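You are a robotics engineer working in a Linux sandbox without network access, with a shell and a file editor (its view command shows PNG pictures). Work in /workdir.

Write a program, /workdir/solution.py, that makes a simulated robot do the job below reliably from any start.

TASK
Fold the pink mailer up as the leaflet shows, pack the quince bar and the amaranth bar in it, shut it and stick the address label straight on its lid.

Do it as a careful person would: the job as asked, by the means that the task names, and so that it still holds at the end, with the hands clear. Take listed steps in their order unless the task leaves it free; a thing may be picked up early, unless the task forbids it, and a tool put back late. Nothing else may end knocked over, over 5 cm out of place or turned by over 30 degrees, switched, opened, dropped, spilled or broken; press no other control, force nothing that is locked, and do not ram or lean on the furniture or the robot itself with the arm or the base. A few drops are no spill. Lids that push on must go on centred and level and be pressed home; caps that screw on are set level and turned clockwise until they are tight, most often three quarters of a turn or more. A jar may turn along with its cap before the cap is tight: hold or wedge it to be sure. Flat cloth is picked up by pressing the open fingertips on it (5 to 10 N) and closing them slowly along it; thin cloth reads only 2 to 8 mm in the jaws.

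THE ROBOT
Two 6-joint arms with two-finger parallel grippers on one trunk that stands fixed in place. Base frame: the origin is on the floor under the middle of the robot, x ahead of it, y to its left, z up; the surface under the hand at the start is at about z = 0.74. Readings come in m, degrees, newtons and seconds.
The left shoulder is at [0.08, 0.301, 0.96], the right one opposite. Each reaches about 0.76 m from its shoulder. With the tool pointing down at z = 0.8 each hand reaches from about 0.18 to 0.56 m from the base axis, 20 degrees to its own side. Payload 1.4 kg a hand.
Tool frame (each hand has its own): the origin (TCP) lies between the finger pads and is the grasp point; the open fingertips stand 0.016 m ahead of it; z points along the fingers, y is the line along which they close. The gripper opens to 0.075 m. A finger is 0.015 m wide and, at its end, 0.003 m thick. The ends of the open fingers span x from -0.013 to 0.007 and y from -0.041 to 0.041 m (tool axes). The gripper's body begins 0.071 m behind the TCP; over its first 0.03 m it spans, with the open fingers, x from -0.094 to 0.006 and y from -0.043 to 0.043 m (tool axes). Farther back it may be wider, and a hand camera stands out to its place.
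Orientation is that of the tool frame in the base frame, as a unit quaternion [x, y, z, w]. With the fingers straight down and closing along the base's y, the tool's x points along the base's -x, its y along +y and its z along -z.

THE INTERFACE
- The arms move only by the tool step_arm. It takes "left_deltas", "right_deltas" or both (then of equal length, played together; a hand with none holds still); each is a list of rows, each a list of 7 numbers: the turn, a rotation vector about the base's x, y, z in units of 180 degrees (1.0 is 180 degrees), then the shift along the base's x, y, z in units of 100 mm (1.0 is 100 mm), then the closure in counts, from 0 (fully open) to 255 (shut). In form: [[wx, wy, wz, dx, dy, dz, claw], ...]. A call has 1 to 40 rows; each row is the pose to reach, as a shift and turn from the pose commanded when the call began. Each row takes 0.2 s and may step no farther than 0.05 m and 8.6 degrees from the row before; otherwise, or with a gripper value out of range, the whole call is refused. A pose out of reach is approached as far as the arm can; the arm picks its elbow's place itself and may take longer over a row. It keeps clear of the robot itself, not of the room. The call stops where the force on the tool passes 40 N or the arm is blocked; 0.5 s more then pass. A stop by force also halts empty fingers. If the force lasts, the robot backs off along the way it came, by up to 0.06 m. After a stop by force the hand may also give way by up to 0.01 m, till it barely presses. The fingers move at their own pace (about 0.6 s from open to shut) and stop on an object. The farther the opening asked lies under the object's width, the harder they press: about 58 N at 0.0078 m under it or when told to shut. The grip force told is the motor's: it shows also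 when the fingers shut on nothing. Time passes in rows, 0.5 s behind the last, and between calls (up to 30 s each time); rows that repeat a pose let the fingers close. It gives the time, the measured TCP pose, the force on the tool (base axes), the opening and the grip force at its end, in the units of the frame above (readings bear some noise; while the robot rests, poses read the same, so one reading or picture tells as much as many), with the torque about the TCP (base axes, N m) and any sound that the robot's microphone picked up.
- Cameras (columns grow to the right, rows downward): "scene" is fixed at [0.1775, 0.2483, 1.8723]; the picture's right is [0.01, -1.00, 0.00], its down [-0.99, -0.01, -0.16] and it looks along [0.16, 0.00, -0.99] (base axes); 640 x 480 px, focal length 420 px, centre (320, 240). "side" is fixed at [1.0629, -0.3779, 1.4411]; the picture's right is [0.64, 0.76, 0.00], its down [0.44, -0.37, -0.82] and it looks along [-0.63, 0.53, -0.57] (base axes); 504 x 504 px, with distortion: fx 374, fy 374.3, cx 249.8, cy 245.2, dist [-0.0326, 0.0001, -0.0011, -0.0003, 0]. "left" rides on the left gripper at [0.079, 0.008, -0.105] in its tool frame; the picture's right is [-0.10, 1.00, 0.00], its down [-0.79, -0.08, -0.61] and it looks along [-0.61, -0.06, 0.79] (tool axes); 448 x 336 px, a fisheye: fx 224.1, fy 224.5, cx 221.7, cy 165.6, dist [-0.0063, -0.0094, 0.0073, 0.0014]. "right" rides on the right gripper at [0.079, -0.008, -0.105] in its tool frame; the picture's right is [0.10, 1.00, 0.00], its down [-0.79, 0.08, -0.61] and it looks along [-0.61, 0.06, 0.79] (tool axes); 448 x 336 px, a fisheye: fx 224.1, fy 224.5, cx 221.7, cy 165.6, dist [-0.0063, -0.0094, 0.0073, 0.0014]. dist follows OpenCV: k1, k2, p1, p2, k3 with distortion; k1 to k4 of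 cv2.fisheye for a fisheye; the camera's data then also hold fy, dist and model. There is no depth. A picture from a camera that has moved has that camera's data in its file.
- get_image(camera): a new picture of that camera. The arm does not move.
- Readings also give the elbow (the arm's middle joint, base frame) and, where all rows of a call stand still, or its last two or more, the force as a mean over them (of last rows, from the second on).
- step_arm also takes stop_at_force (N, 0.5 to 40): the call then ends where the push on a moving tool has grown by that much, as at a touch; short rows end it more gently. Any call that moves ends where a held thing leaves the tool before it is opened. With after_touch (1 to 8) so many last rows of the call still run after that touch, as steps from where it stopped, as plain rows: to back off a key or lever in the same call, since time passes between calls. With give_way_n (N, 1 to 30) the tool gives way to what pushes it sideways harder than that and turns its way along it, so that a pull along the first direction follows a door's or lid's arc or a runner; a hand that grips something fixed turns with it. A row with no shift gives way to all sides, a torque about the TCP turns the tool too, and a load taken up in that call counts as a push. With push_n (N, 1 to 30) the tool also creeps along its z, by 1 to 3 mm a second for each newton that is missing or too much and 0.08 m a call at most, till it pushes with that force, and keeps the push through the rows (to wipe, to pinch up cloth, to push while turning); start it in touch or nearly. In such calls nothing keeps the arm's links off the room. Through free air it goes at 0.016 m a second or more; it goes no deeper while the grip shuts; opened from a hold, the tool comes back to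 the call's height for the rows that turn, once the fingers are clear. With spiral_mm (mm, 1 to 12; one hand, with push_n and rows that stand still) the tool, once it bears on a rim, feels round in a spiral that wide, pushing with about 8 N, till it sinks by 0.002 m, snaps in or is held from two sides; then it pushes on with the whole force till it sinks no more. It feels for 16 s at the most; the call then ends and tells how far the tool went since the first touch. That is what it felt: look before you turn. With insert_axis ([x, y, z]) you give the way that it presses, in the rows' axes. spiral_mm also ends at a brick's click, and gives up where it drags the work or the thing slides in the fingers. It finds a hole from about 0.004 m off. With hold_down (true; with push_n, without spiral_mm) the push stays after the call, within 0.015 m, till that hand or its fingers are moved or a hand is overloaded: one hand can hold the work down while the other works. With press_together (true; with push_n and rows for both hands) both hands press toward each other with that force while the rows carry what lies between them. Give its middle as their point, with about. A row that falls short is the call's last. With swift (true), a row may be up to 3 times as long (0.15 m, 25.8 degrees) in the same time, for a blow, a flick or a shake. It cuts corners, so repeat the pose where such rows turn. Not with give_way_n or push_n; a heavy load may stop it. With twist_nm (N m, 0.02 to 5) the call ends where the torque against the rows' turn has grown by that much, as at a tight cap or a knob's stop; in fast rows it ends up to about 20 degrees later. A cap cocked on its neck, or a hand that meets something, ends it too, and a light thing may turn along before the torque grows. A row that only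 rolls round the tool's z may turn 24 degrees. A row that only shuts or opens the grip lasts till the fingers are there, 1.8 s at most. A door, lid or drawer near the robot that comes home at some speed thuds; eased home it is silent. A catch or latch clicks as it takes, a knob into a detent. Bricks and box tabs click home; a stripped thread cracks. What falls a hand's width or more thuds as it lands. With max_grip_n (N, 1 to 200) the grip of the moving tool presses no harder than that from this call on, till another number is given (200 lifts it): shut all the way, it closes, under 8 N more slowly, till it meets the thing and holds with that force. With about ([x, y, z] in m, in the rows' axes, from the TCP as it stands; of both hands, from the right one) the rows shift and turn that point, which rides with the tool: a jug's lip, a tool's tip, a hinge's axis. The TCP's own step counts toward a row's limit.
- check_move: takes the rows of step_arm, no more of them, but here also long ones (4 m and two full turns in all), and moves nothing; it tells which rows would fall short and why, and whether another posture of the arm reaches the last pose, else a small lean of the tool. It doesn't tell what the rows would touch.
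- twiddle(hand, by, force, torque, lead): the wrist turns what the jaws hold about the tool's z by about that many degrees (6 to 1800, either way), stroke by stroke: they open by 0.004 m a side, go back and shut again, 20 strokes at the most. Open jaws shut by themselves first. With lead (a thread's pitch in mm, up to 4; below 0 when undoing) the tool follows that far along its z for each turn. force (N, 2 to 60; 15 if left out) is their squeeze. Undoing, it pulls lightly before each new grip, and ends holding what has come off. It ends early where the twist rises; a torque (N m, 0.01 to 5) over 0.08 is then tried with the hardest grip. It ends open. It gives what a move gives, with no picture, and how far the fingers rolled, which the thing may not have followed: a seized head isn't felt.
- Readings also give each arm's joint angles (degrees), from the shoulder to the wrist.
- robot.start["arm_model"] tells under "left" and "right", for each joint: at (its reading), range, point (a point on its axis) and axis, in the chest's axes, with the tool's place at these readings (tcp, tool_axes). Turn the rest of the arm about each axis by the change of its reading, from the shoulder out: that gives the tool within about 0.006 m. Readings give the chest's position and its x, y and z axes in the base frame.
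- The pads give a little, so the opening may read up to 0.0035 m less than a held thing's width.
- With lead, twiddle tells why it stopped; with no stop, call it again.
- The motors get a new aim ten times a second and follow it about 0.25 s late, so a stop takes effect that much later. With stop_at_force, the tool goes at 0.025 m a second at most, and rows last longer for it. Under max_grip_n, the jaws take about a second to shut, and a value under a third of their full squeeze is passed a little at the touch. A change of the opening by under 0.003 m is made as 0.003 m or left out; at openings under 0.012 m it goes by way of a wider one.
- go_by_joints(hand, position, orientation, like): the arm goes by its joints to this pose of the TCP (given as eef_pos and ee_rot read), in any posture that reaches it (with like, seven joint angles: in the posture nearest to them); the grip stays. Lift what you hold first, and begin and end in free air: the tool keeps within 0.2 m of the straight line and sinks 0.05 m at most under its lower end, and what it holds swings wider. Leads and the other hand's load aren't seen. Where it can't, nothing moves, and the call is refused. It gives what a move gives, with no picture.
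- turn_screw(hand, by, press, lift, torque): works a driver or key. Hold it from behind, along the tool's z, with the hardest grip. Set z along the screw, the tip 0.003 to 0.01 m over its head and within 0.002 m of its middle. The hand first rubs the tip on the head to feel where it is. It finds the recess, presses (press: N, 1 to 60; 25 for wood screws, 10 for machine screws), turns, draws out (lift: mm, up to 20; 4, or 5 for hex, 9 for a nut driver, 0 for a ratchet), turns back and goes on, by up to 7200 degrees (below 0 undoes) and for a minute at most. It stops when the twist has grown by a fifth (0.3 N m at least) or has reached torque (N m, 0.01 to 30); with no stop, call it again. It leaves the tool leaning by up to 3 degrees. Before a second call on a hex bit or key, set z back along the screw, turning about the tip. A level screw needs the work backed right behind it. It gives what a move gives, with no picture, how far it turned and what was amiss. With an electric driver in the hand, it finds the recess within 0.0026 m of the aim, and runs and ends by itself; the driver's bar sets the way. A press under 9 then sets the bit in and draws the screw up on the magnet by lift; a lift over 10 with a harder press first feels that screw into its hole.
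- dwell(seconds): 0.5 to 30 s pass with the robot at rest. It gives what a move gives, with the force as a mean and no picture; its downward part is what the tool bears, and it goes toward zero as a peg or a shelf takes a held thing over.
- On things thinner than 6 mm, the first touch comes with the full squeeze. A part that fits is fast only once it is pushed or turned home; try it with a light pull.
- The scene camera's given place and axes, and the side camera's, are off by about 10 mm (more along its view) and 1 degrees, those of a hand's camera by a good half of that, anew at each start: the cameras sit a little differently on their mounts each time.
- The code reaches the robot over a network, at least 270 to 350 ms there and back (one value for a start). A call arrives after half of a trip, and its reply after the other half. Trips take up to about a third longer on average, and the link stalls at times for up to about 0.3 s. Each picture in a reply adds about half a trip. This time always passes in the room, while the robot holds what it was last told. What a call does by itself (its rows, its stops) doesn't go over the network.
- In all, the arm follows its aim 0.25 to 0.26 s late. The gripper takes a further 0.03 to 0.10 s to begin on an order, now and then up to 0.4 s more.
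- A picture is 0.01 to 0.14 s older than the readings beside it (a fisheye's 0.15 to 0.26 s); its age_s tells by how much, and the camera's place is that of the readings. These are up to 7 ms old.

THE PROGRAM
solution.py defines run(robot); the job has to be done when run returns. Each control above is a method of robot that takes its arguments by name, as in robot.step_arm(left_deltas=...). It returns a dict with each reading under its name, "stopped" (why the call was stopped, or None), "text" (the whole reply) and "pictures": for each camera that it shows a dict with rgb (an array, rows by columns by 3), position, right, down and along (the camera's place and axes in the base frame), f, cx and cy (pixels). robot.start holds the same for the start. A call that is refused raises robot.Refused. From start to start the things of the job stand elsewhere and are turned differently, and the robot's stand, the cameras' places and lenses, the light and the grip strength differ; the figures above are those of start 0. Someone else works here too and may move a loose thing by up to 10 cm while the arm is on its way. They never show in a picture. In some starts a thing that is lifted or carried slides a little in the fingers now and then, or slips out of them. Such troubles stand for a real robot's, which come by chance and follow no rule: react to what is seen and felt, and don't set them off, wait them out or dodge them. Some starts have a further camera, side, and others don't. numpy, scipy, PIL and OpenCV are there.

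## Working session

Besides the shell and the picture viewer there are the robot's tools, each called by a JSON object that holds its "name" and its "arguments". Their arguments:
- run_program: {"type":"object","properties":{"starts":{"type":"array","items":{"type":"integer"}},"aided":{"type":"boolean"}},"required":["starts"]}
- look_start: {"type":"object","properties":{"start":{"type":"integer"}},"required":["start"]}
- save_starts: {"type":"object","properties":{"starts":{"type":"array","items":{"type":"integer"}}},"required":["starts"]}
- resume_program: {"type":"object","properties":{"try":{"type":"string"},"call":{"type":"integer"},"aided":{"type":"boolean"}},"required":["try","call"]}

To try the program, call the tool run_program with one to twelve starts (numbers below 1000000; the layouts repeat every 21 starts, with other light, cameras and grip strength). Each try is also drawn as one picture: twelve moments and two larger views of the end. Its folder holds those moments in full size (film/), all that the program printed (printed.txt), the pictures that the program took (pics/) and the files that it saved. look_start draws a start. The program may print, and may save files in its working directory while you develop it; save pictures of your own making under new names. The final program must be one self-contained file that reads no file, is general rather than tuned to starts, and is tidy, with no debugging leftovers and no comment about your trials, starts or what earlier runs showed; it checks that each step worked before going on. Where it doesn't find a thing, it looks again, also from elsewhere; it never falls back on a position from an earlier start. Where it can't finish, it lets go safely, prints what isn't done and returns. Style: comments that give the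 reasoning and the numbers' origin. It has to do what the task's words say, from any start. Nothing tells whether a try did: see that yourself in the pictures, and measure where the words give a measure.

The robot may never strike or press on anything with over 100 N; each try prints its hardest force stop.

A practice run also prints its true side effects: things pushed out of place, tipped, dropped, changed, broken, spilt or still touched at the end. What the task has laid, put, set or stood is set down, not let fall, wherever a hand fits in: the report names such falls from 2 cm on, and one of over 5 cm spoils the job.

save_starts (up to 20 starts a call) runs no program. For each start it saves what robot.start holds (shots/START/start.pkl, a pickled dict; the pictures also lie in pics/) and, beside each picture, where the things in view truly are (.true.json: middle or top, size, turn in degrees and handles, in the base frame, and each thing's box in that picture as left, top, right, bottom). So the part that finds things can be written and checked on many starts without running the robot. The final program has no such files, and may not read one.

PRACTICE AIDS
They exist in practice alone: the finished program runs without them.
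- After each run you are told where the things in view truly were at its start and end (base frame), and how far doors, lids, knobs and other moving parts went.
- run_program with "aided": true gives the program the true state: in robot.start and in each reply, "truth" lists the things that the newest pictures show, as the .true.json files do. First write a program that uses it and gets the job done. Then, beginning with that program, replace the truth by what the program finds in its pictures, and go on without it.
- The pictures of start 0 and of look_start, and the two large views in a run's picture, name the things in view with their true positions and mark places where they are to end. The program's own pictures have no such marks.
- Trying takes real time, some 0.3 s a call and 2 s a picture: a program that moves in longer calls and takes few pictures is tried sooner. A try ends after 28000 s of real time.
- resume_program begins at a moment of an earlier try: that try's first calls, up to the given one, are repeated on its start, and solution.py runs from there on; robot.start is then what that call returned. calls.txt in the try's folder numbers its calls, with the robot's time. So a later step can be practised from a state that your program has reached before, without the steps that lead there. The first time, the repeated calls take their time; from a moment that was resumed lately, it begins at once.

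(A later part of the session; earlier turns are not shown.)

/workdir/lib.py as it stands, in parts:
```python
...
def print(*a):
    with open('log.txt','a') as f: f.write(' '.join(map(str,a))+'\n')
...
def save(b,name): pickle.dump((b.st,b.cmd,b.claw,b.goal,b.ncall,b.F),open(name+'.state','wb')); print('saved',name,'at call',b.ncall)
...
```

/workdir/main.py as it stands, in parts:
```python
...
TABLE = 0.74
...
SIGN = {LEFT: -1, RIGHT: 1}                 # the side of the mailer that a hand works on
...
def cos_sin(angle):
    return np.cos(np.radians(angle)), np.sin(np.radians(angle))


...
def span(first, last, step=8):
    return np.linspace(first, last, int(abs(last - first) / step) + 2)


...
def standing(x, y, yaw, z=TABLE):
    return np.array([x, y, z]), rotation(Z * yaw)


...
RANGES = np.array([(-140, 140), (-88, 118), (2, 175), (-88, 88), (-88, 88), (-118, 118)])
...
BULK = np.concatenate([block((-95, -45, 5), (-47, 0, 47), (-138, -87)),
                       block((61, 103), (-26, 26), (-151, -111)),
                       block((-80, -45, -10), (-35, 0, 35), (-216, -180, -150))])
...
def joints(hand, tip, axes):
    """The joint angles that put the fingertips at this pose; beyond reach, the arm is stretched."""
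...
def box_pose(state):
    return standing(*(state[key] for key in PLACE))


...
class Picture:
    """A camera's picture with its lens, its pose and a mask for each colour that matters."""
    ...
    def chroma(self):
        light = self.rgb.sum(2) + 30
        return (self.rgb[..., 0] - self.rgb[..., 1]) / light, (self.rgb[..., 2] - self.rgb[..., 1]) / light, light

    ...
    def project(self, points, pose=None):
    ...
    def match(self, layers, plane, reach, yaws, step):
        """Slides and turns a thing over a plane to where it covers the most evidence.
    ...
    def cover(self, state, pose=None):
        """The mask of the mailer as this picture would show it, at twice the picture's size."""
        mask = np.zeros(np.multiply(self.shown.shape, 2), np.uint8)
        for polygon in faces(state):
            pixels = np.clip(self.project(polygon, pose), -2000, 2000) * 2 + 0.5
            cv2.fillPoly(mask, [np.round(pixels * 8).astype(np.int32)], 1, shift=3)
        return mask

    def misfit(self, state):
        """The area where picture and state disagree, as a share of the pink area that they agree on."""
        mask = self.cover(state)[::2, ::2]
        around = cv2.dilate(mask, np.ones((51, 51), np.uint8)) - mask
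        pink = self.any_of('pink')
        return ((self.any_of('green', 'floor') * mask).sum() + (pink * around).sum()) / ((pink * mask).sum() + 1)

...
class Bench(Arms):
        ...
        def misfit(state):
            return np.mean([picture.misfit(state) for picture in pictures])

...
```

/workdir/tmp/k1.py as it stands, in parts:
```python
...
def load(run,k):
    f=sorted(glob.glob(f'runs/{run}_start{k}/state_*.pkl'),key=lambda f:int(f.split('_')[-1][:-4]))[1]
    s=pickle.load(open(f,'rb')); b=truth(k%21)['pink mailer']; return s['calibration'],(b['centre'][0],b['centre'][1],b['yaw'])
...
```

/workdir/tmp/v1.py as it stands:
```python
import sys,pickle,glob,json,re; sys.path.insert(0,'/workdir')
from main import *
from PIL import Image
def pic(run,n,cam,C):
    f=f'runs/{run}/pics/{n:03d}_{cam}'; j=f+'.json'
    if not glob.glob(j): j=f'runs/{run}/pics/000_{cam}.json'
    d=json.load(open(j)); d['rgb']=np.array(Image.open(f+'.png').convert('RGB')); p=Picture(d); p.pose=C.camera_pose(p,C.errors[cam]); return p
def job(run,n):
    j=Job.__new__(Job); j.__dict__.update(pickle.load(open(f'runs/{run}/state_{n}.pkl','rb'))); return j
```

```bash
cd /workdir && ls runs/081_start1/pics | tail -30 | tr '\n' ' '; ls runs/081_start1/*.pkl | tr '\n' ' '; grep -n "get_image\|look:" runs/081_start1/dev.log | tail -22 | cut -c1-70 | tr '\n' ';'; cat src/d_arms.py
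```

```text
335_left.json 335_left.png 341_left.json 341_left.png 344_scene.json 344_scene.png 351_scene.json 351_scene.png 357_scene.json 357_scene.png 368_scene.json 368_scene.png 379_scene.json 379_scene.png 403_scene.json 403_scene.png 404_right.json 404_right.png 411_scene.json 411_scene.png 435_scene.json 435_scene.png 436_right.json 436_right.png 443_scene.json 443_scene.png 467_scene.json 467_scene.png 468_right.json 468_right.png runs/081_start1/state_0.pkl runs/081_start1/state_115.pkl runs/081_start1/state_130.pkl runs/081_start1/state_142.pkl runs/081_start1/state_153.pkl runs/081_start1/state_197.pkl runs/081_start1/state_227.pkl runs/081_start1/state_275.pkl runs/081_start1/state_29.pkl runs/081_start1/state_294.pkl runs/081_start1/state_306.pkl runs/081_start1/state_330.pkl runs/081_start1/state_341.pkl runs/081_start1/state_53.pkl 200:166 438s look:857<carry scene ;234:198 538s look:857<fold_side scene ;266:228 622s look:857<fold_side scene ;273:234 646s look:857<carry scene ;280:240 670s look:857<carry scene ;287:246 694s look:857<carry scene ;319:276 779s look:857<pack scene ;327:283 809s look:857<carry scene ;342:295 839s look:857<pack scene ;357:307 870s look:857<fold_wing scene ;365:314 900s look:857<carry scene ;372:320 924s look:857<carry scene ;385:331 966s look:857<fold_wing scene ;398:342 1007s look:857<shut_lid scene ;422:365 1080s look:857<shut_lid scene ;423:366 1080s look:857<shut_lid right ;433:373 1091s look:857<shut_lid scene ;457:396 1164s look:857<shut_lid scene ;458:397 1164s look:857<shut_lid right ;468:404 1176s look:857<shut_lid scene ;492:427 1248s look:857<shut_lid scene ;493:428 1248s look:857<shut_lid right ;# ------------------------------------------------------------------------------------- calibration

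# An arm's errors: six joint offsets (degrees), the sag of joints 2 to 5 (degrees per N m), the shift of
# its shoulder (mm) and, last, the nudge of its camera on the mount. The doubts follow the stated few
# degrees and millimetres.
USUAL_ERRORS = np.r_[0, 0, -1, 0, 0, 0, 0, 0.3, 0.2, 0.2, np.zeros(9)]
ARM_DOUBT = np.r_[0.7, 0.9, 1.6, 2, 1.5, 2.8, 0.05, 0.08, 0.3, 0.3, 9, 5, 6, 6, 6, 7, 0.6, 0.6, 0.6]
SCENE_DOUBT = np.array([12, 12, 18, 1, 1, 1])
OPEN_TIPS = block((6,), (-39, 39))          # the open fingers' corners on the camera's side
View = namedtuple('View', 'camera picture stand on_blank weight')


def error_basis(hand, pose):
    """How each joint offset, each sag and the shoulder's shift nudge the fingertips at this pose."""
    lines, points, (tip, axes) = links(hand, joints(hand, *pose))
    jacobian = np.vstack([np.cross(lines, tip - points).T * np.radians(1000), lines.T])
    # Rough masses (kg) and centres of the links beyond each joint; the fitted sags take up the scale.
    masses = [(1.47, (points[1] + points[2]) / 2), (0.98, (points[2] + points[3]) / 2),
              (0.47, (points[3] + points[4]) / 2), (0.4, points[4] + 0.02 * axes[:, 2]),
              (0.7, points[4] + 0.085 * axes[:, 2])]
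    torques = [lines[k] @ sum(np.cross(centre - points[k], -9.81 * mass * Z) for mass, centre in masses[k - 1:])
               for k in range(1, 5)]
    return np.hstack([jacobian, jacobian[:, 1:5] * torques, np.eye(6, 3)])


class Calibration:
    """The errors of both arms and all three cameras, fitted to pictures of the flat blank."""

    def __init__(self):
        self.errors = {LEFT: USUAL_ERRORS, RIGHT: USUAL_ERRORS, 'scene': np.zeros(6)}
        self.views = []
        self.stands = []                    # the places (mm, mm, degrees) where the blank was viewed

    def true(self, hand, reading):
        return nudged(reading, error_basis(hand, reading) @ self.errors[hand][:-6])

    def reading(self, hand, pose):
        reading = pose
        for _ in range(2):
            reading = nudged(reading, apart(pose, self.true(hand, reading)))
        return reading

    @staticmethod
    def camera_pose(picture, errors):
        if picture.basis is None:
            return nudged(picture.told, errors)
        return compose(nudged(picture.reading, picture.basis @ errors[:-6]), nudged(picture.mount, errors[-6:]))

    def view(self, camera, picture, state):
        """Where this picture was taken from, as seen from the blank; None if it doesn't show that."""
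        found = picture.find_mailer(state, 0.15, 15)
        state = dict(zip(PLACE, found))
        fit = fit_camera(picture, state) if found.score > 0.15 else None
        if fit is None:
            return None
        pose, covariance = fit
        if camera in HANDS:                 # friction in the joints leaves this much unexplained
            covariance = covariance + np.diag([1.2, 1.2, 1.2, 0.18, 0.18, 0.18]) ** 2
        return View(camera, picture, len(self.stands), compose(inverse(box_pose(state)), pose),
                    np.linalg.cholesky(np.linalg.inv(covariance)).T)

    def add(self, views, state):
        """Fits all errors anew, with these views of the blank at one more stand; gives its place."""
        self.views += views
        self.stands.append([state['x'] * 1000, state['y'] * 1000, state['yaw']])
        # The fingertips in the hand's own pictures tie its camera to the point that does the work.
        tips = {}
        for hand in HANDS:
            pictures = [view.picture for view in self.views if view.camera == hand]
            tips[hand] = pictures[0], find_fingertips(pictures, pictures[0].project(OPEN_TIPS, pictures[0].mount))

        def unpack(x):
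            *errors, stands = np.split(x, np.cumsum([len(errors) for errors in self.errors.values()]))
            return dict(zip(self.errors, errors)), stands.reshape(-1, 3)

        def residuals(x):
            errors, stands = unpack(x)
            blanks = [standing(x / 1000, y / 1000, yaw) for x, y, yaw in stands]
            parts = [view.weight @ apart(self.camera_pose(view.picture, errors[view.camera]),
                                         compose(blanks[view.stand], view.on_blank)) for view in self.views]
            for hand, (picture, pixels) in tips.items():
                parts += [(picture.project(OPEN_TIPS, nudged(picture.mount, errors[hand][-6:])) - pixels).ravel(),
                          (errors[hand] - USUAL_ERRORS) / ARM_DOUBT]
            return np.concatenate(parts + [errors['scene'] / SCENE_DOUBT])

        x = np.concatenate([*self.errors.values(), *self.stands])
        self.errors, stands = unpack(least_squares(residuals, x, 2.5, 4)[0])
        self.stands = list(stands)
        return dict(zip(PLACE, stands[-1] / (1000, 1000, 1)))


# ------------------------------------------------------------------------------------------ motion

# A waypoint: the fingertips' true place, the tool's axes, the jaws' gap (mm) and the force (N) that
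# the fingertips are to exert there. What is left out stays as it was.
Aim = namedtuple('Aim', 'tip axes gap push', defaults=(None,) * 4)
STILL, RELAX, SHUT = Aim(), Aim(push=ZERO), Aim(gap=0)
OPEN = 75


class Arms:
    """Moves the fingertips to true places, with a force where one is asked for."""

    def __init__(self, robot):
        self.robot = robot
        self.reply = robot.start
        self.calibration = Calibration()
        self.heard = ''
        self.sent, self.aim = {}, {}
        for hand in HANDS:
            self.take_up(hand, min(self.width(hand), OPEN))

    def width(self, hand):
        return self.reply[f'{hand}_width'] * 1000

    def reading(self, hand):
        axes = Rotation.from_quat(self.reply[f'{hand}_ee_rot']).as_matrix()
        return self.reply[f'{hand}_eef_pos'] + axes @ TIP, axes

    def tip(self, hand):
        return self.calibration.true(hand, self.reading(hand))[0]

    def take_up(self, hand, gap):
        """Goes on from where the hand is: after a stop, the robot's command is its measured pose."""
        self.sent[hand] = self.reading(hand)
        self.aim[hand] = Aim(*self.calibration.true(hand, self.sent[hand]), gap, ZERO)

    def picture(self, camera):
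        picture = Picture(self.robot.get_image(camera=camera)['pictures'][camera])
        if camera in HANDS:
            picture.reading = self.reading(camera)
            picture.basis = error_basis(camera, picture.reading)
            picture.mount = compose(inverse(picture.reading), picture.told)
        picture.pose = self.calibration.camera_pose(picture, self.calibration.errors[camera])
        return picture

    def wait(self, seconds):
        self.reply = self.robot.dwell(seconds=seconds)

    def reachable(self, hand, tip, axes, spare=10):
        # The limits hold for the pose as it is commanded; the first test only saves time.
        return (in_range(hand, tip, axes, spare - 6)
                and in_range(hand, *self.calibration.reading(hand, (tip, axes)), spare))

    def leaning(self, hand, tip, axes, spare=8):
        """These axes with no more lean than the arm needs at that place; None if no lean will do."""
        return next((axes for axes in leans(hand, tip, axes, 36) if self.reachable(hand, tip, axes, spare)), None)

    def command(self, hand, aim):
        """The pose to command: the joints are springs, so a force is asked for by aiming beyond."""
        tip, axes = self.calibration.reading(hand, aim[:2])
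        if aim.push.any():
            angles = joints(hand, tip, axes)
            lines, points, _ = links(hand, angles)
            tip, axes = links(hand, angles + np.degrees(np.cross(lines, tip - points) @ aim.push / STIFFNESS))[2]
        # At the end of the arm's reach, a few degrees of lean do less harm than falling short.
        return tip, next((axes for axes in leans(hand, tip, axes, 12) if in_range(hand, tip, axes, 1)), axes)

    def rows(self, hand, aims, speed):
        """Cuts the way through these waypoints into rows of 0.2 s; gives them and the last waypoint."""
        def between(a, b, count):
            turn = rotation_vector(b[1] @ a[1].T)
            return [(a[0] + (b[0] - a[0]) * t, rotation(turn * t) @ a[1], t) for t in np.arange(1, count + 1) / count]

        def tcp(pose):
            return pose[0] - pose[1] @ TIP, pose[1]

        last, sent, rows = self.aim[hand], tcp(self.sent[hand]), []
        for aim in aims:
            aim = Aim(*(old if new is None else new for old, new in zip(last, aim)))
            shift, turn = np.linalg.norm(apart(aim, last).reshape(2, 3), axis=1)
            count = max(shift / (speed * 200), turn / 8, abs(aim.gap - last.gap) / 18.8,
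                        np.linalg.norm(aim.push - last.push) / 3, 1)
            for tip, axes, t in between(last, aim, int(np.ceil(count - 1e-6))):
                pose = tcp(self.command(hand, Aim(tip, axes, push=last.push + (aim.push - last.push) * t)))
                claw = round(255 * (1 - np.clip(last.gap + (aim.gap - last.gap) * t, 0, OPEN) / OPEN))
                # A row may step 50 mm and 8.6 degrees at the most.
                pieces = int((np.linalg.norm(apart(pose, sent).reshape(2, 3), axis=1) / (49, 8.5)).max()) + 1
                rows += [(place, axes, claw) for place, axes, _ in between(sent, pose, pieces)]
                sent = pose
            last = aim
        return rows, last

    def move(self, paths, speed=0.1, **options):
        """Moves each hand in `paths` through its waypoints; the one with the shorter way waits at its end."""
        plans = {hand: self.rows(hand, aims, speed) for hand, aims in paths.items()}
        count = max(len(rows) for rows, _ in plans.values())
        for first in range(0, count, 40):
            deltas, ends = {}, {}
            for hand, (rows, _) in plans.items():
                rows = (rows + rows[-1:] * count)[first:min(first + 40, count)]
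                tip, axes = self.sent[hand]
                deltas[f'{hand}_deltas'] = [
                    [*(rotation_vector(row[1] @ axes.T) / 180).tolist(),
                     *((row[0] - tip + axes @ TIP) * 10).tolist(), int(row[2])] for row in rows]
                ends[hand] = rows[-1][0] + rows[-1][1] @ TIP, rows[-1][1]
            try:
                self.reply = self.robot.step_arm(**deltas, **options)
            except self.robot.Refused as refusal:
                for hand in paths:
                    self.aim[hand] = Aim(*self.calibration.true(hand, self.sent[hand]), self.aim[hand].gap, ZERO)
                raise Trouble(f'a move was refused: {refusal}')
            self.heard += str(self.reply.get('heard', ''))
            self.sent.update(ends)
            if self.reply['stopped'] or 'out of reach' in self.reply['text']:
                for hand in HANDS if self.reply['stopped'] else paths:
                    self.take_up(hand, self.width(hand) if hand in paths else self.aim[hand].gap)
                raise Trouble(self.reply['stopped'] or 'a pose was out of reach')
        self.aim.update({hand: last for hand, (_, last) in plans.items()})

    def go(self, hand, *aims, **options):
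        self.move({hand: aims}, **options)

    def shifted(self, hand, by, **changes):
        return Aim(self.aim[hand].tip + by, **changes)

    def raised(self, hand, aim, by):
        """An aim shifted by this vector, where the wrist may need more lean."""
        axes = self.leaning(hand, aim.tip + by, aim.axes, 5)
        return Aim(aim.tip + by, aim.axes if axes is None else axes, aim.gap)

    def swing(self, hand, aim):
        """Waypoints to an aim along which all joints turn evenly, never under the straight line."""
        start = self.aim[hand]
        first, last = joints(hand, *start[:2]), joints(hand, *aim[:2])
        count = int((np.linalg.norm(apart(aim, start).reshape(2, 3), axis=1) / (35, 6.5)).max()) + 1
        way = []
        for t in np.arange(1, count) / count:
            tip, axes = links(hand, first + (last - first) * t)[2]
            tip[2] = max(tip[2], start.tip[2] + (aim.tip[2] - start.tip[2]) * t)
            way.append(Aim(tip, axes, aim.gap))
        return way + [aim]

    def park(self, *hands):
        """Swings the hands out to their sides, where they hide nothing from the scene camera."""
        paths = {}
        for hand in hands or HANDS:
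            out = -60 * SIGN[hand]
            tip = shoulder(hand) + 0.285 * toward(out) - 0.01 * Z
            if np.linalg.norm(self.aim[hand].tip - tip) > 0.005:
                paths[hand] = self.swing(hand, Aim(tip, lean(out, 5, out + 180)))
        if paths:
            self.move(paths, speed=0.24)

    def settle(self, hand):
        """After a row that fell short, the robot's command is not known; going by joints sets it anew."""
        tip, axes = self.sent[hand]
        try:
            self.reply = self.robot.go_by_joints(hand=hand, position=(tip - axes @ TIP).tolist(),
                                                 orientation=Rotation.from_matrix(axes).as_quat().tolist())
        except self.robot.Refused as refusal:
            raise Trouble(f'a move was refused: {refusal}')
```

```bash
cd /workdir && cat > tmp/v2.py <<'EOF'
import sys,re,os; sys.path.insert(0,'/workdir/tmp')
from v1 import *
def looks(run):
    """(call, camera, picture number, truth so far) for each picture taken"""
    nums=sorted((int(os.path.basename(f)[:3]),os.path.basename(f)[4:-4]) for f in glob.glob(f'runs/{run}/pics/*.png'))
    calls=[l.split() for l in open(f'runs/{run}/calls.txt')]
    return nums
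def crop(p,state,size=60,k=4,color=(255,255,0)):
    c=p.project(box_pose(state)[0]+0.04*Z).astype(int); im=np.array(p.lens['rgb']).copy()
    x0,y0=max(c[0]-size,0),max(c[1]-size,0)
    im=cv2.resize(im[y0:y0+2*size,x0:x0+2*size],None,fx=k,fy=k,interpolation=cv2.INTER_CUBIC)
    m=np.zeros_like(im); 
    for name,col in (('pink',(255,0,255)),('green',(0,160,0)),('floor',(160,80,0))):
        m[cv2.resize(p.colour[name][y0:y0+2*size,x0:x0+2*size].astype(np.uint8),None,fx=k,fy=k,interpolation=cv2.INTER_NEAREST)>0]=col
    cov=p.cover(state)[2*y0:2*y0+4*size,2*x0:2*x0+4*size]; cov=cv2.resize(cov,im.shape[1::-1],interpolation=cv2.INTER_NEAREST)
    cs,_=cv2.findContours(cov,cv2.RETR_LIST,cv2.CHAIN_APPROX_NONE); cv2.drawContours(m,cs,-1,color,1)
    return np.vstack([im,m])
EOF
head -3 runs/081_start1/calls.txt | cut -c1-200; grep -n "get_image" runs/081_start1/calls.txt | tail -16 | cut -c1-70; ls runs/081_start1/pics | grep scene.png | tail -16 | tr '\n' ' '
```

```text
1 3.7 s step_arm
2 4.0 s get_image
3 4.7 s get_image
296:296 840.7 s get_image
298:298 845.0 s get_image
304:304 863.1 s get_image
307:307 870.8 s get_image
314:314 900.8 s get_image
320:320 924.8 s get_image
331:331 966.6 s get_image
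342:342 1007.2 s get_image
365:365 1080.2 s get_image
366:366 1080.7 s get_image
373:373 1091.8 s get_image
396:396 1164.5 s get_image
397:397 1165.2 s get_image
404:404 1176.4 s get_image
427:427 1248.0 s get_image
428:428 1248.5 s get_image
281_scene.png 313_scene.png 320_scene.png 321_scene.png 332_scene.png 333_scene.png 344_scene.png 351_scene.png 357_scene.png 368_scene.png 379_scene.png 403_scene.png 411_scene.png 435_scene.png 443_scene.png 467_scene.png 
```

```bash
cd /workdir && cat >> tmp/v2.py <<'EOF'
def index(run):
    nums=[n for n in sorted((int(os.path.basename(f)[:3]),os.path.basename(f)[4:-4]) for f in glob.glob(f'runs/{run}/pics/*.png')) if n[0]>0]
    calls=[int(l.split()[0]) for l in open(f'runs/{run}/calls.txt') if 'get_image' in l]
    return dict(zip(calls[::-1],nums[::-1]))
def truth_at(run,call):
    T={}
    for l in open(f'runs/{run}/dev.log'):
        m=re.match(r'(\d+) \d+s ',l)
        if not m: continue
        if int(m.group(1))>call: break
        for k,v in re.findall(r'(\w+)=(\([^)]*\)|-?\d+)',l): T[k]=eval(v)
    L={'front':'front','back':'back','lid':'lid','tuck':'tuck'}
    for h in 'LR':
        n='left' if h=='L' else 'right'
        L.update({h+'O':n+' outer',h+'T':n+' top',h+'I':n+' inner',h+'FE':n+' front ear',h+'BE':n+' back ear',h+'W':n+' wing'})
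    s={L[k]:v for k,v in T.items() if k in L}; s.update(x=T['box'][0]/1000,y=T['box'][1]/1000,yaw=T['box'][2]); return s
EOF
cat > tmp/v3.py <<'EOF'
from v2 import *
run='081_start1'; I=index(run); j=job(run,341); ims=[]
for call in (228,276,314,342,373):
    p=pic(run,*I[call],j.calibration); s=truth_at(run,call); s['x']-=0.007
    ims.append(crop(p,s,45,3)); print(call,round(p.misfit(s),3),s if call==228 else '')
Image.fromarray(np.hstack(ims)).save('tmp/o.png')
EOF
PYTHONPATH=tmp python tmp/v3.py
```

```text
Traceback (most recent call last):
  File "/workdir/tmp/v3.py", line 1, in <module>
    from v2 import *
  File "/workdir/tmp/v2.py", line 2, in <module>
    from v1 import *
  File "/workdir/tmp/v1.py", line 2, in <module>
    from main import *
  File "/workdir/main.py", line 16, in <module>
    import cv2
ModuleNotFoundError: No module named 'cv2'
```

View /workdir/tmp/o.png

```text
The path /workdir/tmp/o.png does not exist. Please provide a valid path.
```

```bash
cd /workdir && python tmp/v3.py
```

```text
228 0.092 {'front': 90, 'left outer': 91, 'back': 88, 'left back ear': 91, 'right back ear': 87, 'lid': -5, 'left front ear': 91, 'right front ear': 85, 'left inner': 85, 'left top': 94, 'x': 0.385, 'y': 0.105, 'yaw': -89}
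276 0.251 
314 0.566 
342 0.756 
373 0.071 
```

View /workdir/tmp/o.png

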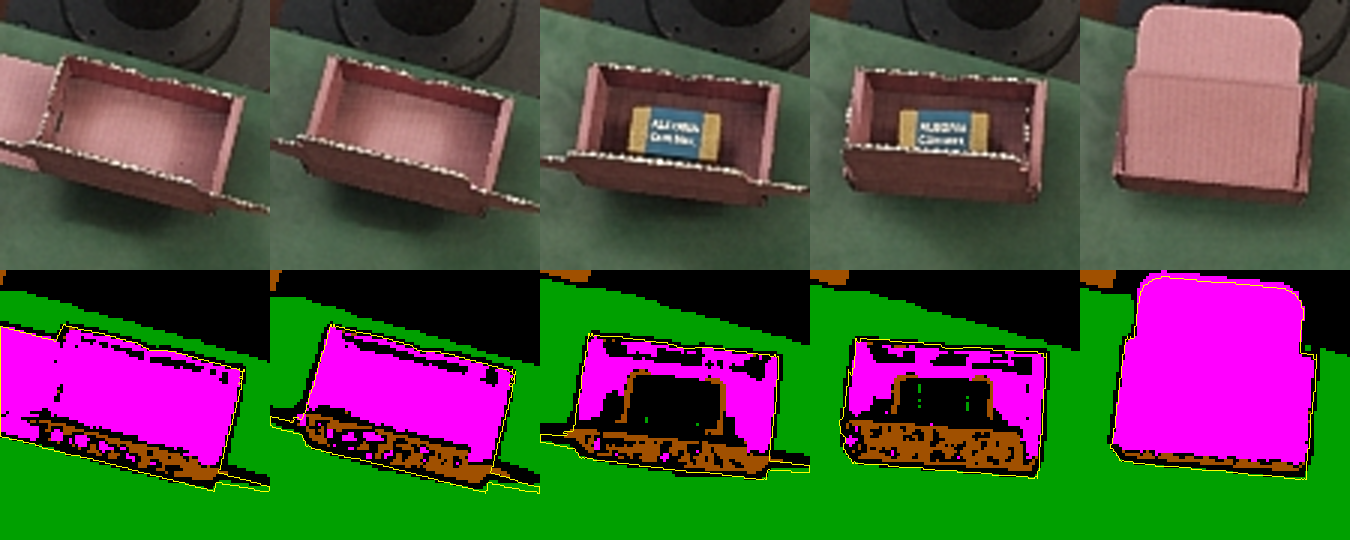

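```bash
cd /workdir && cat > tmp/v3.py <<'EOF'
from v2 import *
ims=[]
for run,st in (('081_start1',341),('081_start6',322),('081_start17',329)):
    I=index(run); j=job(run,st)
    for call,(n,cam) in sorted(I.items()):
        if cam=='right' and call>st and len(ims)<(1,3,4)[('081_start1','081_start6','081_start17').index(run)]:
            d=json.load(open(f'runs/{run}/pics/{n:03d}_{cam}.json')); d['rgb']=np.array(Image.open(f'runs/{run}/pics/{n:03d}_{cam}.png').convert('RGB')); p=Picture(d)
            m=np.zeros_like(d['rgb'])
            for name,col in (('pink',(255,0,255)),('green',(0,160,0)),('floor',(160,80,0))): m[p.colour[name]]=col
            ims.append(np.vstack([d['rgb'][:240],m[:240]])); print(run,call,{k:v for k,v in truth_at(run,call).items() if k in('lid','tuck')})
Image.fromarray(np.hstack(ims)).resize((1500,402)).save('tmp/o.png')
run='081_start1'; I=index(run); j=job(run,341); p=pic(run,*I[342],j.calibration); s=truth_at(run,342); c=p.project(box_pose(s)[0]+0.04*Z).astype(int)
r,b,l=p.chroma()
for y in range(c[1]-26,c[1]+26,1): print(y-c[1],*(f'{v[y,c[0]+18]:.2f}' for v in (r,b)),int(l[y,c[0]+18]),end=' | ')
EOF
python tmp/v3.py
```

```text
081_start1 366 {'lid': 54, 'tuck': 23}
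081_start6 347 {'lid': 54, 'tuck': 22}
081_start6 378 {'lid': 26, 'tuck': 76}
081_start17 354 {'lid': 91, 'tuck': 89}
-26 -0.08 -0.08 236 | -25 -0.09 -0.08 260 | -24 -0.09 -0.09 255 | -23 -0.07 -0.08 255 | -22 -0.02 -0.06 319 | -21 0.02 -0.04 395 | -20 0.09 -0.04 254 | -19 0.18 -0.02 173 | -18 0.20 -0.01 168 | -17 0.19 -0.01 173 | -16 0.19 -0.00 169 | -15 0.18 -0.00 159 | -14 0.15 -0.01 172 | -13 0.13 -0.01 190 | -12 0.13 -0.01 202 | -11 0.13 -0.01 211 | -10 0.13 -0.01 210 | -9 0.13 -0.01 213 | -8 0.13 -0.01 221 | -7 0.13 -0.01 220 | -6 0.13 -0.01 211 | -5 0.13 -0.01 202 | -4 0.12 -0.01 204 | -3 0.13 -0.00 196 | -2 0.12 -0.01 188 | -1 0.13 -0.01 177 | 0 0.13 -0.01 165 | 1 0.14 -0.01 145 | 2 0.13 -0.02 133 | 3 0.07 -0.04 190 | 4 0.03 -0.04 346 | 5 0.05 -0.04 332 | 6 0.10 -0.05 225 | 7 0.14 -0.04 199 | 8 0.14 -0.04 201 | 9 0.15 -0.04 197 | 10 0.14 -0.03 197 | 11 0.14 -0.03 200 | 12 0.14 -0.04 202 | 13 0.14 -0.04 208 | 14 0.14 -0.04 211 | 15 0.14 -0.04 205 | 16 0.15 -0.03 194 | 17 0.15 -0.03 190 | 18 0.13 -0.04 186 | 19 0.09 -0.05 178 | 20 0.03 -0.07 162 | 21 -0.03 -0.09 155 | 22 -0.07 -0.09 159 | 23 -0.08 -0.10 162 | 24 -0.08 -0.10 163 | 25 -0.08 -0.10 168 | 
```

View /workdir/tmp/o.png

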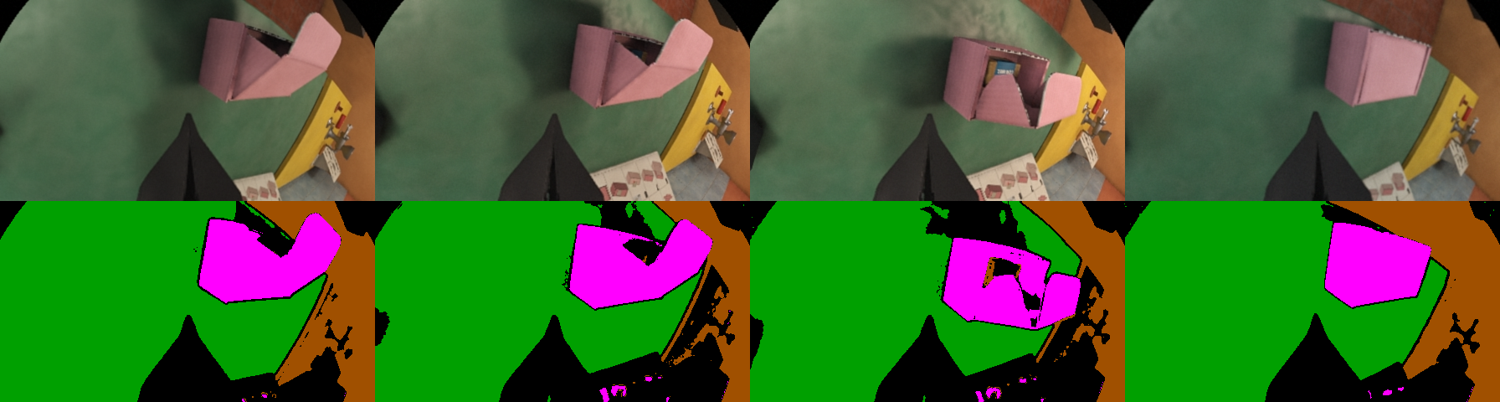

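```bash
cd /workdir && cat src/a_geometry.py | sed -n '1,200p'
```

```text
"""Folds the pink mailer, packs the two bars, shuts the lid and sticks the label on it.

The arms are soft and read a few degrees wrong, while the folds need 2 to 3 mm. So the program first
calibrates hands and cameras on the flat blank, whose outline is known. It then brings the mailer to
one station for each stage, where both hands have room, and works in the mailer's own frame. Card
springs back to about 0.6 of the angle that it was held at, so each fold is taken to about 150
degrees and held there to make it stand near 90.

Places in the base frame are in metres, places on the mailer and jaw gaps in mm, angles in degrees.
A pose is a pair (position, matrix of axes).
"""
import itertools
from collections import namedtuple
from functools import cache, partial

import cv2
import numpy as np
from scipy.spatial.transform import Rotation

X, Y, Z = np.eye(3)
ZERO = np.zeros(3)
TABLE = 0.74
LEFT, RIGHT = HANDS = 'left', 'right'
SIGN = {LEFT: -1, RIGHT: 1}                 # the side of the mailer that a hand works on
OTHER = {LEFT: RIGHT, RIGHT: LEFT}


class Trouble(Exception):
    """A move was stopped, or a check found that a step has not worked."""


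# ---------------------------------------------------------------------------------------- geometry

def cos_sin(angle):
    return np.cos(np.radians(angle)), np.sin(np.radians(angle))


def wrap(angle):
    return (angle + 180) % 360 - 180


def span(first, last, step=8):
    return np.linspace(first, last, int(abs(last - first) / step) + 2)


def toward(azimuth):
    return np.array([*cos_sin(azimuth), 0])


def rotation(vector):
    return cv2.Rodrigues(np.radians(vector))[0]


def rotation_vector(axes):
    return np.degrees(Rotation.from_matrix(axes).as_rotvec())


def lean(azimuth, tilt, camera):
    """Tool axes: from straight down, the camera on the side `camera`, tilted toward `azimuth`."""
    down = np.column_stack([toward(camera), toward(camera - 90), -Z])
    return rotation(toward(azimuth - 90) * tilt) @ down


def compose(a, b):
    return a[0] + a[1] @ b[0], a[1] @ b[1]


def inverse(pose):
    return -pose[1].T @ pose[0], pose[1].T


def nudged(pose, by):
    """The pose shifted by by[:3] (mm) and turned by by[3:6] (degrees)."""
    return pose[0] + by[:3] / 1000, rotation(by[3:6]) @ pose[1]


def apart(a, b):
    """The nudge that takes pose b to pose a."""
    return np.r_[(a[0] - b[0]) * 1000, rotation_vector(a[1] @ b[1].T)]


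def standing(x, y, yaw, z=TABLE):
    return np.array([x, y, z]), rotation(Z * yaw)


def block(xs, ys, zs=(0,)):
    """All points with these coordinates (mm), in metres."""
    return np.array(list(itertools.product(xs, ys, zs))) / 1000


def least_squares(residuals, x, scale, rounds):
    """Gauss-Newton in which residuals beyond `scale` count less and less; gives x and its information."""
    for _ in range(rounds):
        r = residuals(x)
        jacobian = np.column_stack([(residuals(x + 1e-3 * e) - r) / 1e-3 for e in np.eye(len(x))])
        step = np.zeros(len(x))
        for _ in range(4):
            weight = 1 / np.hypot(1, (r + jacobian @ step) / scale)
            information = jacobian.T @ (jacobian * weight[:, None])
            step = -np.linalg.solve(information, jacobian.T @ (weight * r))
        x = x + step
    return x, information


# ----------------------------------------------------------------------------------------- the arm

# Offsets and axes of the six joints from the shoulder out, and their ranges, after arm_model.
CHAIN = (((0, 0, 0), Z), ((0.02, 0, 0), Y), ((0, 0, 0.264), Y),
         ((0.245, 0, 0.06), Y), ((0.074, 0, 0), Z), ((0, 0, 0), X))
RANGES = np.array([(-140, 140), (-88, 118), (2, 175), (-88, 88), (-88, 88), (-118, 118)])
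STIFFNESS = np.array([220, 260, 170, 14, 16, 11])       # N m per radian: how far the joints give
TIP = np.array([0.001, 0, 0.016])                       # the middle of the fingertips, in tool axes
TO_TIP = np.array([0.1823, 0, -0.045])                  # the same point, from the wrist's centre
# Points over the gripper's body, its camera and the wrist, from the fingertips in tool axes.
BULK = np.concatenate([block((-95, -45, 5), (-47, 0, 47), (-138, -87)),
                       block((61, 103), (-26, 26), (-151, -111)),
                       block((-80, -45, -10), (-35, 0, 35), (-216, -180, -150))])


def shoulder(hand):
    return np.array([0.06, -0.3 * SIGN[hand], 0.96])


def heading(hand, point):
    x, y = point[:2] - shoulder(hand)[:2]
    return np.degrees(np.arctan2(y, x))


def joints(hand, tip, axes):
    """The joint angles that put the fingertips at this pose; beyond reach, the arm is stretched."""
    along = axes[:, 2]
    wrist = tip - TO_TIP[0] * along + TO_TIP[2] * axes[:, 0] - shoulder(hand)
    yaw = np.arctan2(wrist[1], wrist[0])
    out = toward(np.degrees(yaw))
    across = np.array([-out[1], out[0], 0])
    pitch = (np.arctan2(-along[2], along @ out) + np.pi / 2) % (2 * np.pi) - np.pi / 2
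    link = np.cos(pitch) * out - np.sin(pitch) * Z
    bend = wrist - 0.074 * link - 0.02 * out
    upper, fore, distance = 0.264, np.hypot(0.245, 0.06), np.linalg.norm(bend)
    inner = np.arccos(np.clip((upper ** 2 + fore ** 2 - distance ** 2) / (2 * upper * fore), -1, 1))
    lift = np.pi / 2 - np.arctan2(bend[2], bend @ out) - np.arctan2(fore * np.sin(inner),
                                                                    upper - fore * np.cos(inner))
    elbow = np.pi - inner + np.arctan2(0.06, 0.245)
    unrolled = -np.sin(pitch) * out - np.cos(pitch) * Z
    roll = np.arctan2(-axes[:, 1] @ unrolled, axes[:, 0] @ unrolled)
    return np.degrees([yaw, lift, elbow, pitch - lift - elbow + np.pi / 2,
                       np.arcsin(np.clip(along @ across, -1, 1)), roll])


def links(hand, angles):
    """The joints' axes, a point on each, and the pose of the fingertips."""
    place, axes, lines, points = shoulder(hand), np.eye(3), [], []
    for (offset, axis), angle in zip(CHAIN, angles - np.array([0, 0, 90, 0, 0, 0])):
        place = place + axes @ offset
        lines.append(axes @ axis)
        points.append(place)
        axes = axes @ rotation(axis * angle)
    return np.array(lines), np.array(points), (place + axes @ TO_TIP, axes @ np.column_stack([-Z, Y, X]))


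def in_range(hand, tip, axes, spare):
    """Whether the pose leaves `spare` degrees at each joint and keeps off the robot's chest."""
    angles = joints(hand, tip, axes)
    bulk = BULK @ axes.T + tip
    # The elbow is straight at 14 degrees; the chest's keep-out ends at x = 0.172 and z = 0.925.
    return (min((angles - RANGES[:, 0]).min(), (RANGES[:, 1] - angles).min(), angles[2] - 20) > spare
            and not np.any((bulk[:, 0] < 0.178) & (bulk[:, 2] < 0.935)))


def leans(hand, tip, axes, farthest):
    """These axes as they are, and then leaning ever more out from the shoulder, or in toward it."""
    line = toward(heading(hand, tip) - 90)
    return (rotation(line * tilt) @ axes for tilt in sorted(np.arange(-8, 19) * farthest / 18, key=abs))


def lowest(axes, gap=0):
    """How far the lowest corner of the fingers' ends lies under the middle of the fingertips."""
    return -(block((-6, 6), (-3 - gap / 2, 3 + gap / 2)) @ axes[2]).min()
```

```bash
cd /workdir && cat dry2.py | head -70; cat exp.py | head -40
```

```text
"""offline run of main.py with an ideal robot and ideal vision: joint margins, hand gaps, panel gaps, feeder/bar gaps"""
import sys,json,inspect; sys.path.insert(0,'/workdir')
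import numpy as np, main as M, shape as S, kin
from main import *
def truth(k):
    T=json.load(open(f'/workdir/shots/{k}/pics/000_scene.true.json')); T=T if isinstance(T,list) else T.get('things',T); return {t['name']:t for t in T}
LAB=[(np.array(t['centre']),t['yaw']+90) for t in (truth(k)['address label'] for k in range(21))]
def boxgap(P,c,a,xr,yr,top):
    q=(P-[c[0],c[1],0])@rotation(Z*a); d=np.c_[np.maximum(np.maximum(xr[0]-q[:,0],q[:,0]-xr[1]),0),np.maximum(abs(q[:,1])-yr,0),np.maximum(q[:,2]-top,0)]
    return np.linalg.norm(d,axis=1).min()*1000
OLD={**{f'{h} {n}':o+h[0].upper() for h in HANDS for n,o in (('outer','outer'),('top','top'),('inner','inner'),('front ear','fear'),('back ear','bear'),('wing','wing'))}}
class Fake:
    class Refused(Exception): pass
    def __init__(s):
        s.pose={h:(shoulder(h)+[.25,0,0],lean(0,0,180)) for h in HANDS}; s.claw={h:0 for h in HANDS}; s.start=s.reply(); s.t=0; s.thick=2.5; s.bars=True; s.feed=range(21); s.quiet=False
    def reply(s):
        d=dict(stopped=None,text='',heard='click')
        for h in HANDS: d.update({h+'_eef_pos':s.pose[h][0],h+'_ee_rot':Rotation.from_matrix(s.pose[h][1]).as_quat(),h+'_width':max(getattr(s,'thick',0)/1000,.075*(1-s.claw[h]/255))})
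        return d
    def dwell(s,seconds): s.t+=seconds; return s.reply()
    def step_arm(s,**kw):
        st=[f for f in inspect.stack(0) if f.filename.endswith('main.py') and f.function not in ('move','go')]; fn=[f.function for f in st]
        s.thick=st[0].frame.f_locals['thickness'] if fn[0]=='pinch' else 45 if fn[0]=='take_bar' else 8.5 if fn[0]=='seat_side' else 0
        p0=dict(s.pose); rows={h:kw[h+'_deltas'] for h in HANDS if h+'_deltas' in kw}; n=len(list(rows.values())[0]); s.t+=n*.2+.9; W={}
        def note(key,v,lim,k):
            if v<lim and v<W.get(key,(1e9,))[0]: W[key]=(round(v),k)
        for k in range(n):
            for h,r in rows.items():
                r=np.array(r[k]); new=(p0[h][0]+r[3:6]/10,rotation(r[:3]*180)@p0[h][1]); d=np.linalg.norm(apart(new,s.pose[h]).reshape(2,3),axis=1); assert d[0]<50 and d[1]<8.6,(d,fn); s.pose[h]=new; s.claw[h]=r[6]
                note(h[0]+' margin',kin.margin(h,*new),4,k); note(h[0]+' elbow',joints(h,new[0]+new[1]@TIP,new[1])[2],48,k)
            if (k%2==0 or k==n-1) and all(kin.ik(h,*s.pose[h]) is not None for h in HANDS):
                C={h:np.concatenate([S.hand_points(*s.pose[h],.075*(1-s.claw[h]/255))[::3],S.arm_points(h,*s.pose[h])[::3]]) for h in HANDS}
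                note('hands',S.gap(*C.values()),27,k)
                for h in rows:
                    c=C[h]; lo=c[c[:,2]<.925]
                    if len(lo): note(h[0]+' slab',lo[:,0].min()*1000,172,k)
                    far=c[np.linalg.norm(c-s.pose[h][0],axis=1)>.065]; note(h[0]+' table',(far[:,2].min()-TABLE)*1000,8,k)
                    if s.job.box and fn[0] in ('park','carry','pack','calibrate','search') or s.job.box and s.job.box.get('back',0)>60 and fn[0] not in ('raise_back',):
                        G=S.panel_gaps(c if fn[0] in ('park','calibrate') else far,{OLD.get(a,a):b for a,b in s.job.box.items()}); m=min(G,key=G.get); note(h[0]+' '+m,G[m],4,k)
                    lo=c[c[:,2]<.84]
                    if len(lo) and 'peel_label' not in fn:
                        g=[min(boxgap(lo,*LAB[i],(-.04,.04),.028,.816),boxgap(lo,*LAB[i],(-.016,.104),.06,.816)) for i in s.feed]; note(h[0]+f' feeder',min(g),12,(k,s.feed[int(np.argmin(g))]))
                        if s.bars and not {'take_bar','set_aside','pack'}&set(fn): note(h[0]+' bars',min(boxgap(lo,p,10,(-.043,.043),.023,.76) for p in ((.53,.44),(.41,.44),(.35,.44))),12,k)
        if W and not s.quiet: print(' ',f'{fn[0]}:{st[0].lineno}',*(fn[1:2] if fn[0]=='park' else []),W,n)
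        s.W=getattr(s,'W',[])+[(fn[0],W)]*bool(W)
        return s.reply()
class Pic:
    def find_bar(s,name,near,*a): return Found(near[0],near[1],getattr(near,'yaw',0),1)
    def find_label(s,near,reach,turn): return Found(*near[:3],1 if reach>.05 else 0)
class Dry(Job):
    def __init__(s,r):
        super().__init__(r); r.job=s; s.calibration.errors={h:np.zeros(19) for h in HANDS}; [s.take_up(h,75) for h in HANDS]; s.table=np.float32([[[250,-600]],[[250,560]],[[900,560]],[[900,-600]]]); s.next={}
    def look(s,guesses=None,*k):
        f=inspect.stack(0)[1]; seq={'start_folds':dict(front=22,back=17),'raise_back':dict(back=80),'raise_front':dict(front=80)}
        if f.function in seq and s.next.get(f.function): s.box.update(seq[f.function])
        elif f.function=='start_folds': s.box.update(front=0,back=0)
        elif f.function=='shut_lid' and k: s.box['lid']=90
        s.next[f.function]=1
    def picture(s,c): return Pic()
    def find_bar(s,name): return Found(*BAR_PLACES[4*(name[0]=="q")],0,1)
    def search(s,*a): return s.label
if __name__=='__main__':
    r=Fake(); j=Dry(r); j.park(); j.box=dict(zip(PLACE,np.add(FOR_WALLS,[float(a) for a in sys.argv[1:4]] or 0)))
    for st in (j.start_folds,j.raise_back,j.raise_front,j.fold_ears,*(partial(j.fold_side,h) for h in HANDS),*(partial(j.pack,n) for n in BARS),*(partial(j.fold_wing,h) for h in (RIGHT,LEFT)),j.shut_lid): st()
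    for k in (2,1):
        j.label=Found(*LAB[k][0][:2],LAB[k][1],1); r.feed=[k]; j.stick_label()
    print('time',r.t)
from main import *
def drag(j):
    r=j.robot; j.look(); p0=j.at(0,30,3)
    def box(): j.picture('scene'); return np.array(r.T['box'][:3],float)
    for name,axes,gap,N in [('vert',lean(0,0,180),0,6),('vert12',lean(0,0,180),0,12),('y+8',lean(0,8,180),0,6),('y+20',lean(0,20,180),0,6),('y-12',lean(0,-12,180),0,6),('x12',lean(-90,12,180),0,6),('open',lean(0,0,180),40,6),('open y+15',lean(0,15,180),40,6)]:
        out=[]
        for d in (1,-1):
            p=j.at(0,45,3)+Z*lowest(axes,gap); b0=box()
            j.go(LEFT,*j.swing(LEFT,Aim(p+.03*Z,axes,gap)),Aim(p+.008*Z),speed=.2); j.go(LEFT,Aim(p),Aim(push=-N*Z),STILL,speed=.015)
            j.go(LEFT,Aim(p+d*.04*Y),Aim(push=-3*Z),RELAX,Aim(p+d*.04*Y+.006*Z),speed=.06); j.go(LEFT,j.shifted(LEFT,.03*Z)); b1=box(); out.append((b1-b0).tolist())
            j.box['x']+=(b1-b0)[0]/1000; j.box['y']+=(b1-b0)[1]/1000; j.box['yaw']+=(b1-b0)[2]
        r.say('EXP',name,out)
```

```bash
cd /workdir && cat > tmp/t1.py <<'EOF'
import sys; sys.path.insert(0,'/workdir')
from main import *
def up(a): return np.array([0,-cos_sin(a)[1],cos_sin(a)[0]])
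def margin(hand,tip,axes):
    a=joints(hand,tip,axes); b=BULK@axes.T+tip
    m=np.minimum(a-RANGES[:,0],RANGES[:,1]-a); m[2]=min(m[2],a[2]-20)
    return m.min(),int(m.argmin()),b[:,0].min()*1000,(b[:,2].min()-TABLE)*1000
for hand in HANDS:
  s=SIGN[hand]
  for x in (0.40,0.43):
    for yaw in (-38,-50,-60,-70,-81,-90,-105):
      o,R=standing(x,0.07,yaw); out=[]
      for lid in (0,37):
        for cam in (1,-1):
          M=[]
          for t in span(0,140 if lid==0 else 110,10):
            th=lid+t; p=np.array([s*55,52,69.5])+99.5*up(lid)+35*up(th)
            z=np.array([-s,0,0.]); xx=cam*up(th); A=R@np.column_stack([xx,np.cross(z,xx),z])
            M.append(margin(hand,o+R@p/1000,A))
          w=min(M); out.append(f'lid{lid} cam{cam}: {w[0]:.0f}(j{w[1]+1}) z{min(m[3] for m in M):.0f}')
      print(hand,x,yaw,' | '.join(out))
EOF
python tmp/t1.py
```

```text
left 0.4 -38 lid0 cam1: -62(j6) z47 | lid0 cam-1: -59(j4) z39 | lid37 cam1: -54(j4) z19 | lid37 cam-1: -62(j4) z14
left 0.4 -50 lid0 cam1: -62(j6) z47 | lid0 cam-1: -52(j4) z39 | lid37 cam1: -46(j4) z19 | lid37 cam-1: -65(j4) z14
left 0.4 -60 lid0 cam1: -62(j6) z47 | lid0 cam-1: -42(j4) z39 | lid37 cam1: -35(j4) z19 | lid37 cam-1: -63(j4) z14
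left 0.4 -70 lid0 cam1: -62(j6) z47 | lid0 cam-1: -31(j4) z39 | lid37 cam1: -25(j6) z19 | lid37 cam-1: -53(j4) z14
left 0.4 -81 lid0 cam1: -62(j6) z47 | lid0 cam-1: -22(j6) z39 | lid37 cam1: -25(j6) z19 | lid37 cam-1: -40(j4) z14
left 0.4 -90 lid0 cam1: -44(j4) z47 | lid0 cam-1: -62(j6) z39 | lid37 cam1: -29(j6) z19 | lid37 cam-1: -26(j4) z14
left 0.4 -105 lid0 cam1: -73(j4) z47 | lid0 cam-1: -70(j4) z39 | lid37 cam1: -43(j4) z19 | lid37 cam-1: -37(j4) z14
left 0.43 -38 lid0 cam1: -62(j6) z47 | lid0 cam-1: -49(j4) z39 | lid37 cam1: -42(j4) z19 | lid37 cam-1: -54(j4) z14
left 0.43 -50 lid0 cam1: -62(j6) z47 | lid0 cam-1: -41(j4) z39 | lid37 cam1: -35(j4) z19 | lid37 cam-1: -55(j4) z14
left 0.43 -60 lid0 cam1: -62(j6) z47 | lid0 cam-1: -33(j4) z39 | lid37 cam1: -26(j4) z19 | lid37 cam-1: -51(j4) z14
left 0.43 -70 lid0 cam1: -62(j6) z47 | lid0 cam-1: -23(j4) z39 | lid37 cam1: -25(j6) z19 | lid37 cam-1: -42(j4) z14
left 0.43 -81 lid0 cam1: -62(j6) z47 | lid0 cam-1: -22(j6) z39 | lid37 cam1: -25(j6) z19 | lid37 cam-1: -31(j4) z14
left 0.43 -90 lid0 cam1: -53(j4) z47 | lid0 cam-1: -62(j6) z39 | lid37 cam1: -35(j4) z19 | lid37 cam-1: -31(j4) z14
left 0.43 -105 lid0 cam1: -74(j4) z47 | lid0 cam-1: -81(j4) z39 | lid37 cam1: -52(j4) z19 | lid37 cam-1: -43(j4) z14
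right 0.4 -38 lid0 cam1: -75(j4) z47 | lid0 cam-1: -81(j4) z39 | lid37 cam1: -73(j4) z19 | lid37 cam-1: -78(j4) z14
right 0.4 -50 lid0 cam1: -74(j4) z47 | lid0 cam-1: -81(j4) z39 | lid37 cam1: -72(j4) z19 | lid37 cam-1: -77(j4) z14
right 0.4 -60 lid0 cam1: -74(j4) z47 | lid0 cam-1: -81(j4) z39 | lid37 cam1: -72(j4) z19 | lid37 cam-1: -57(j4) z14
right 0.4 -70 lid0 cam1: -74(j4) z47 | lid0 cam-1: -81(j4) z39 | lid37 cam1: -59(j4) z19 | lid37 cam-1: -46(j4) z14
right 0.4 -81 lid0 cam1: -62(j6) z47 | lid0 cam-1: -22(j6) z39 | lid37 cam1: -25(j6) z19 | lid37 cam-1: -29(j6) z14
right 0.4 -90 lid0 cam1: -62(j6) z47 | lid0 cam-1: -22(j6) z39 | lid37 cam1: -25(j6) z19 | lid37 cam-1: -29(j6) z14
right 0.4 -105 lid0 cam1: -62(j6) z47 | lid0 cam-1: -22(j6) z39 | lid37 cam1: -25(j6) z19 | lid37 cam-1: -30(j4) z14
right 0.43 -38 lid0 cam1: -75(j4) z47 | lid0 cam-1: -81(j4) z39 | lid37 cam1: -73(j4) z19 | lid37 cam-1: -78(j4) z14
right 0.43 -50 lid0 cam1: -75(j4) z47 | lid0 cam-1: -81(j4) z39 | lid37 cam1: -72(j4) z19 | lid37 cam-1: -78(j4) z14
right 0.43 -60 lid0 cam1: -74(j4) z47 | lid0 cam-1: -81(j4) z39 | lid37 cam1: -72(j4) z19 | lid37 cam-1: -73(j4) z14
right 0.43 -70 lid0 cam1: -74(j4) z47 | lid0 cam-1: -81(j4) z39 | lid37 cam1: -71(j4) z19 | lid37 cam-1: -53(j4) z14
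right 0.43 -81 lid0 cam1: -62(j6) z47 | lid0 cam-1: -22(j6) z39 | lid37 cam1: -25(j6) z19 | lid37 cam-1: -29(j6) z14
right 0.43 -90 lid0 cam1: -62(j6) z47 | lid0 cam-1: -22(j6) z39 | lid37 cam1: -25(j6) z19 | lid37 cam-1: -29(j6) z14
right 0.43 -105 lid0 cam1: -62(j6) z47 | lid0 cam-1: -22(j6) z39 | lid37 cam1: -25(j6) z19 | lid37 cam-1: -29(j6) z14
```

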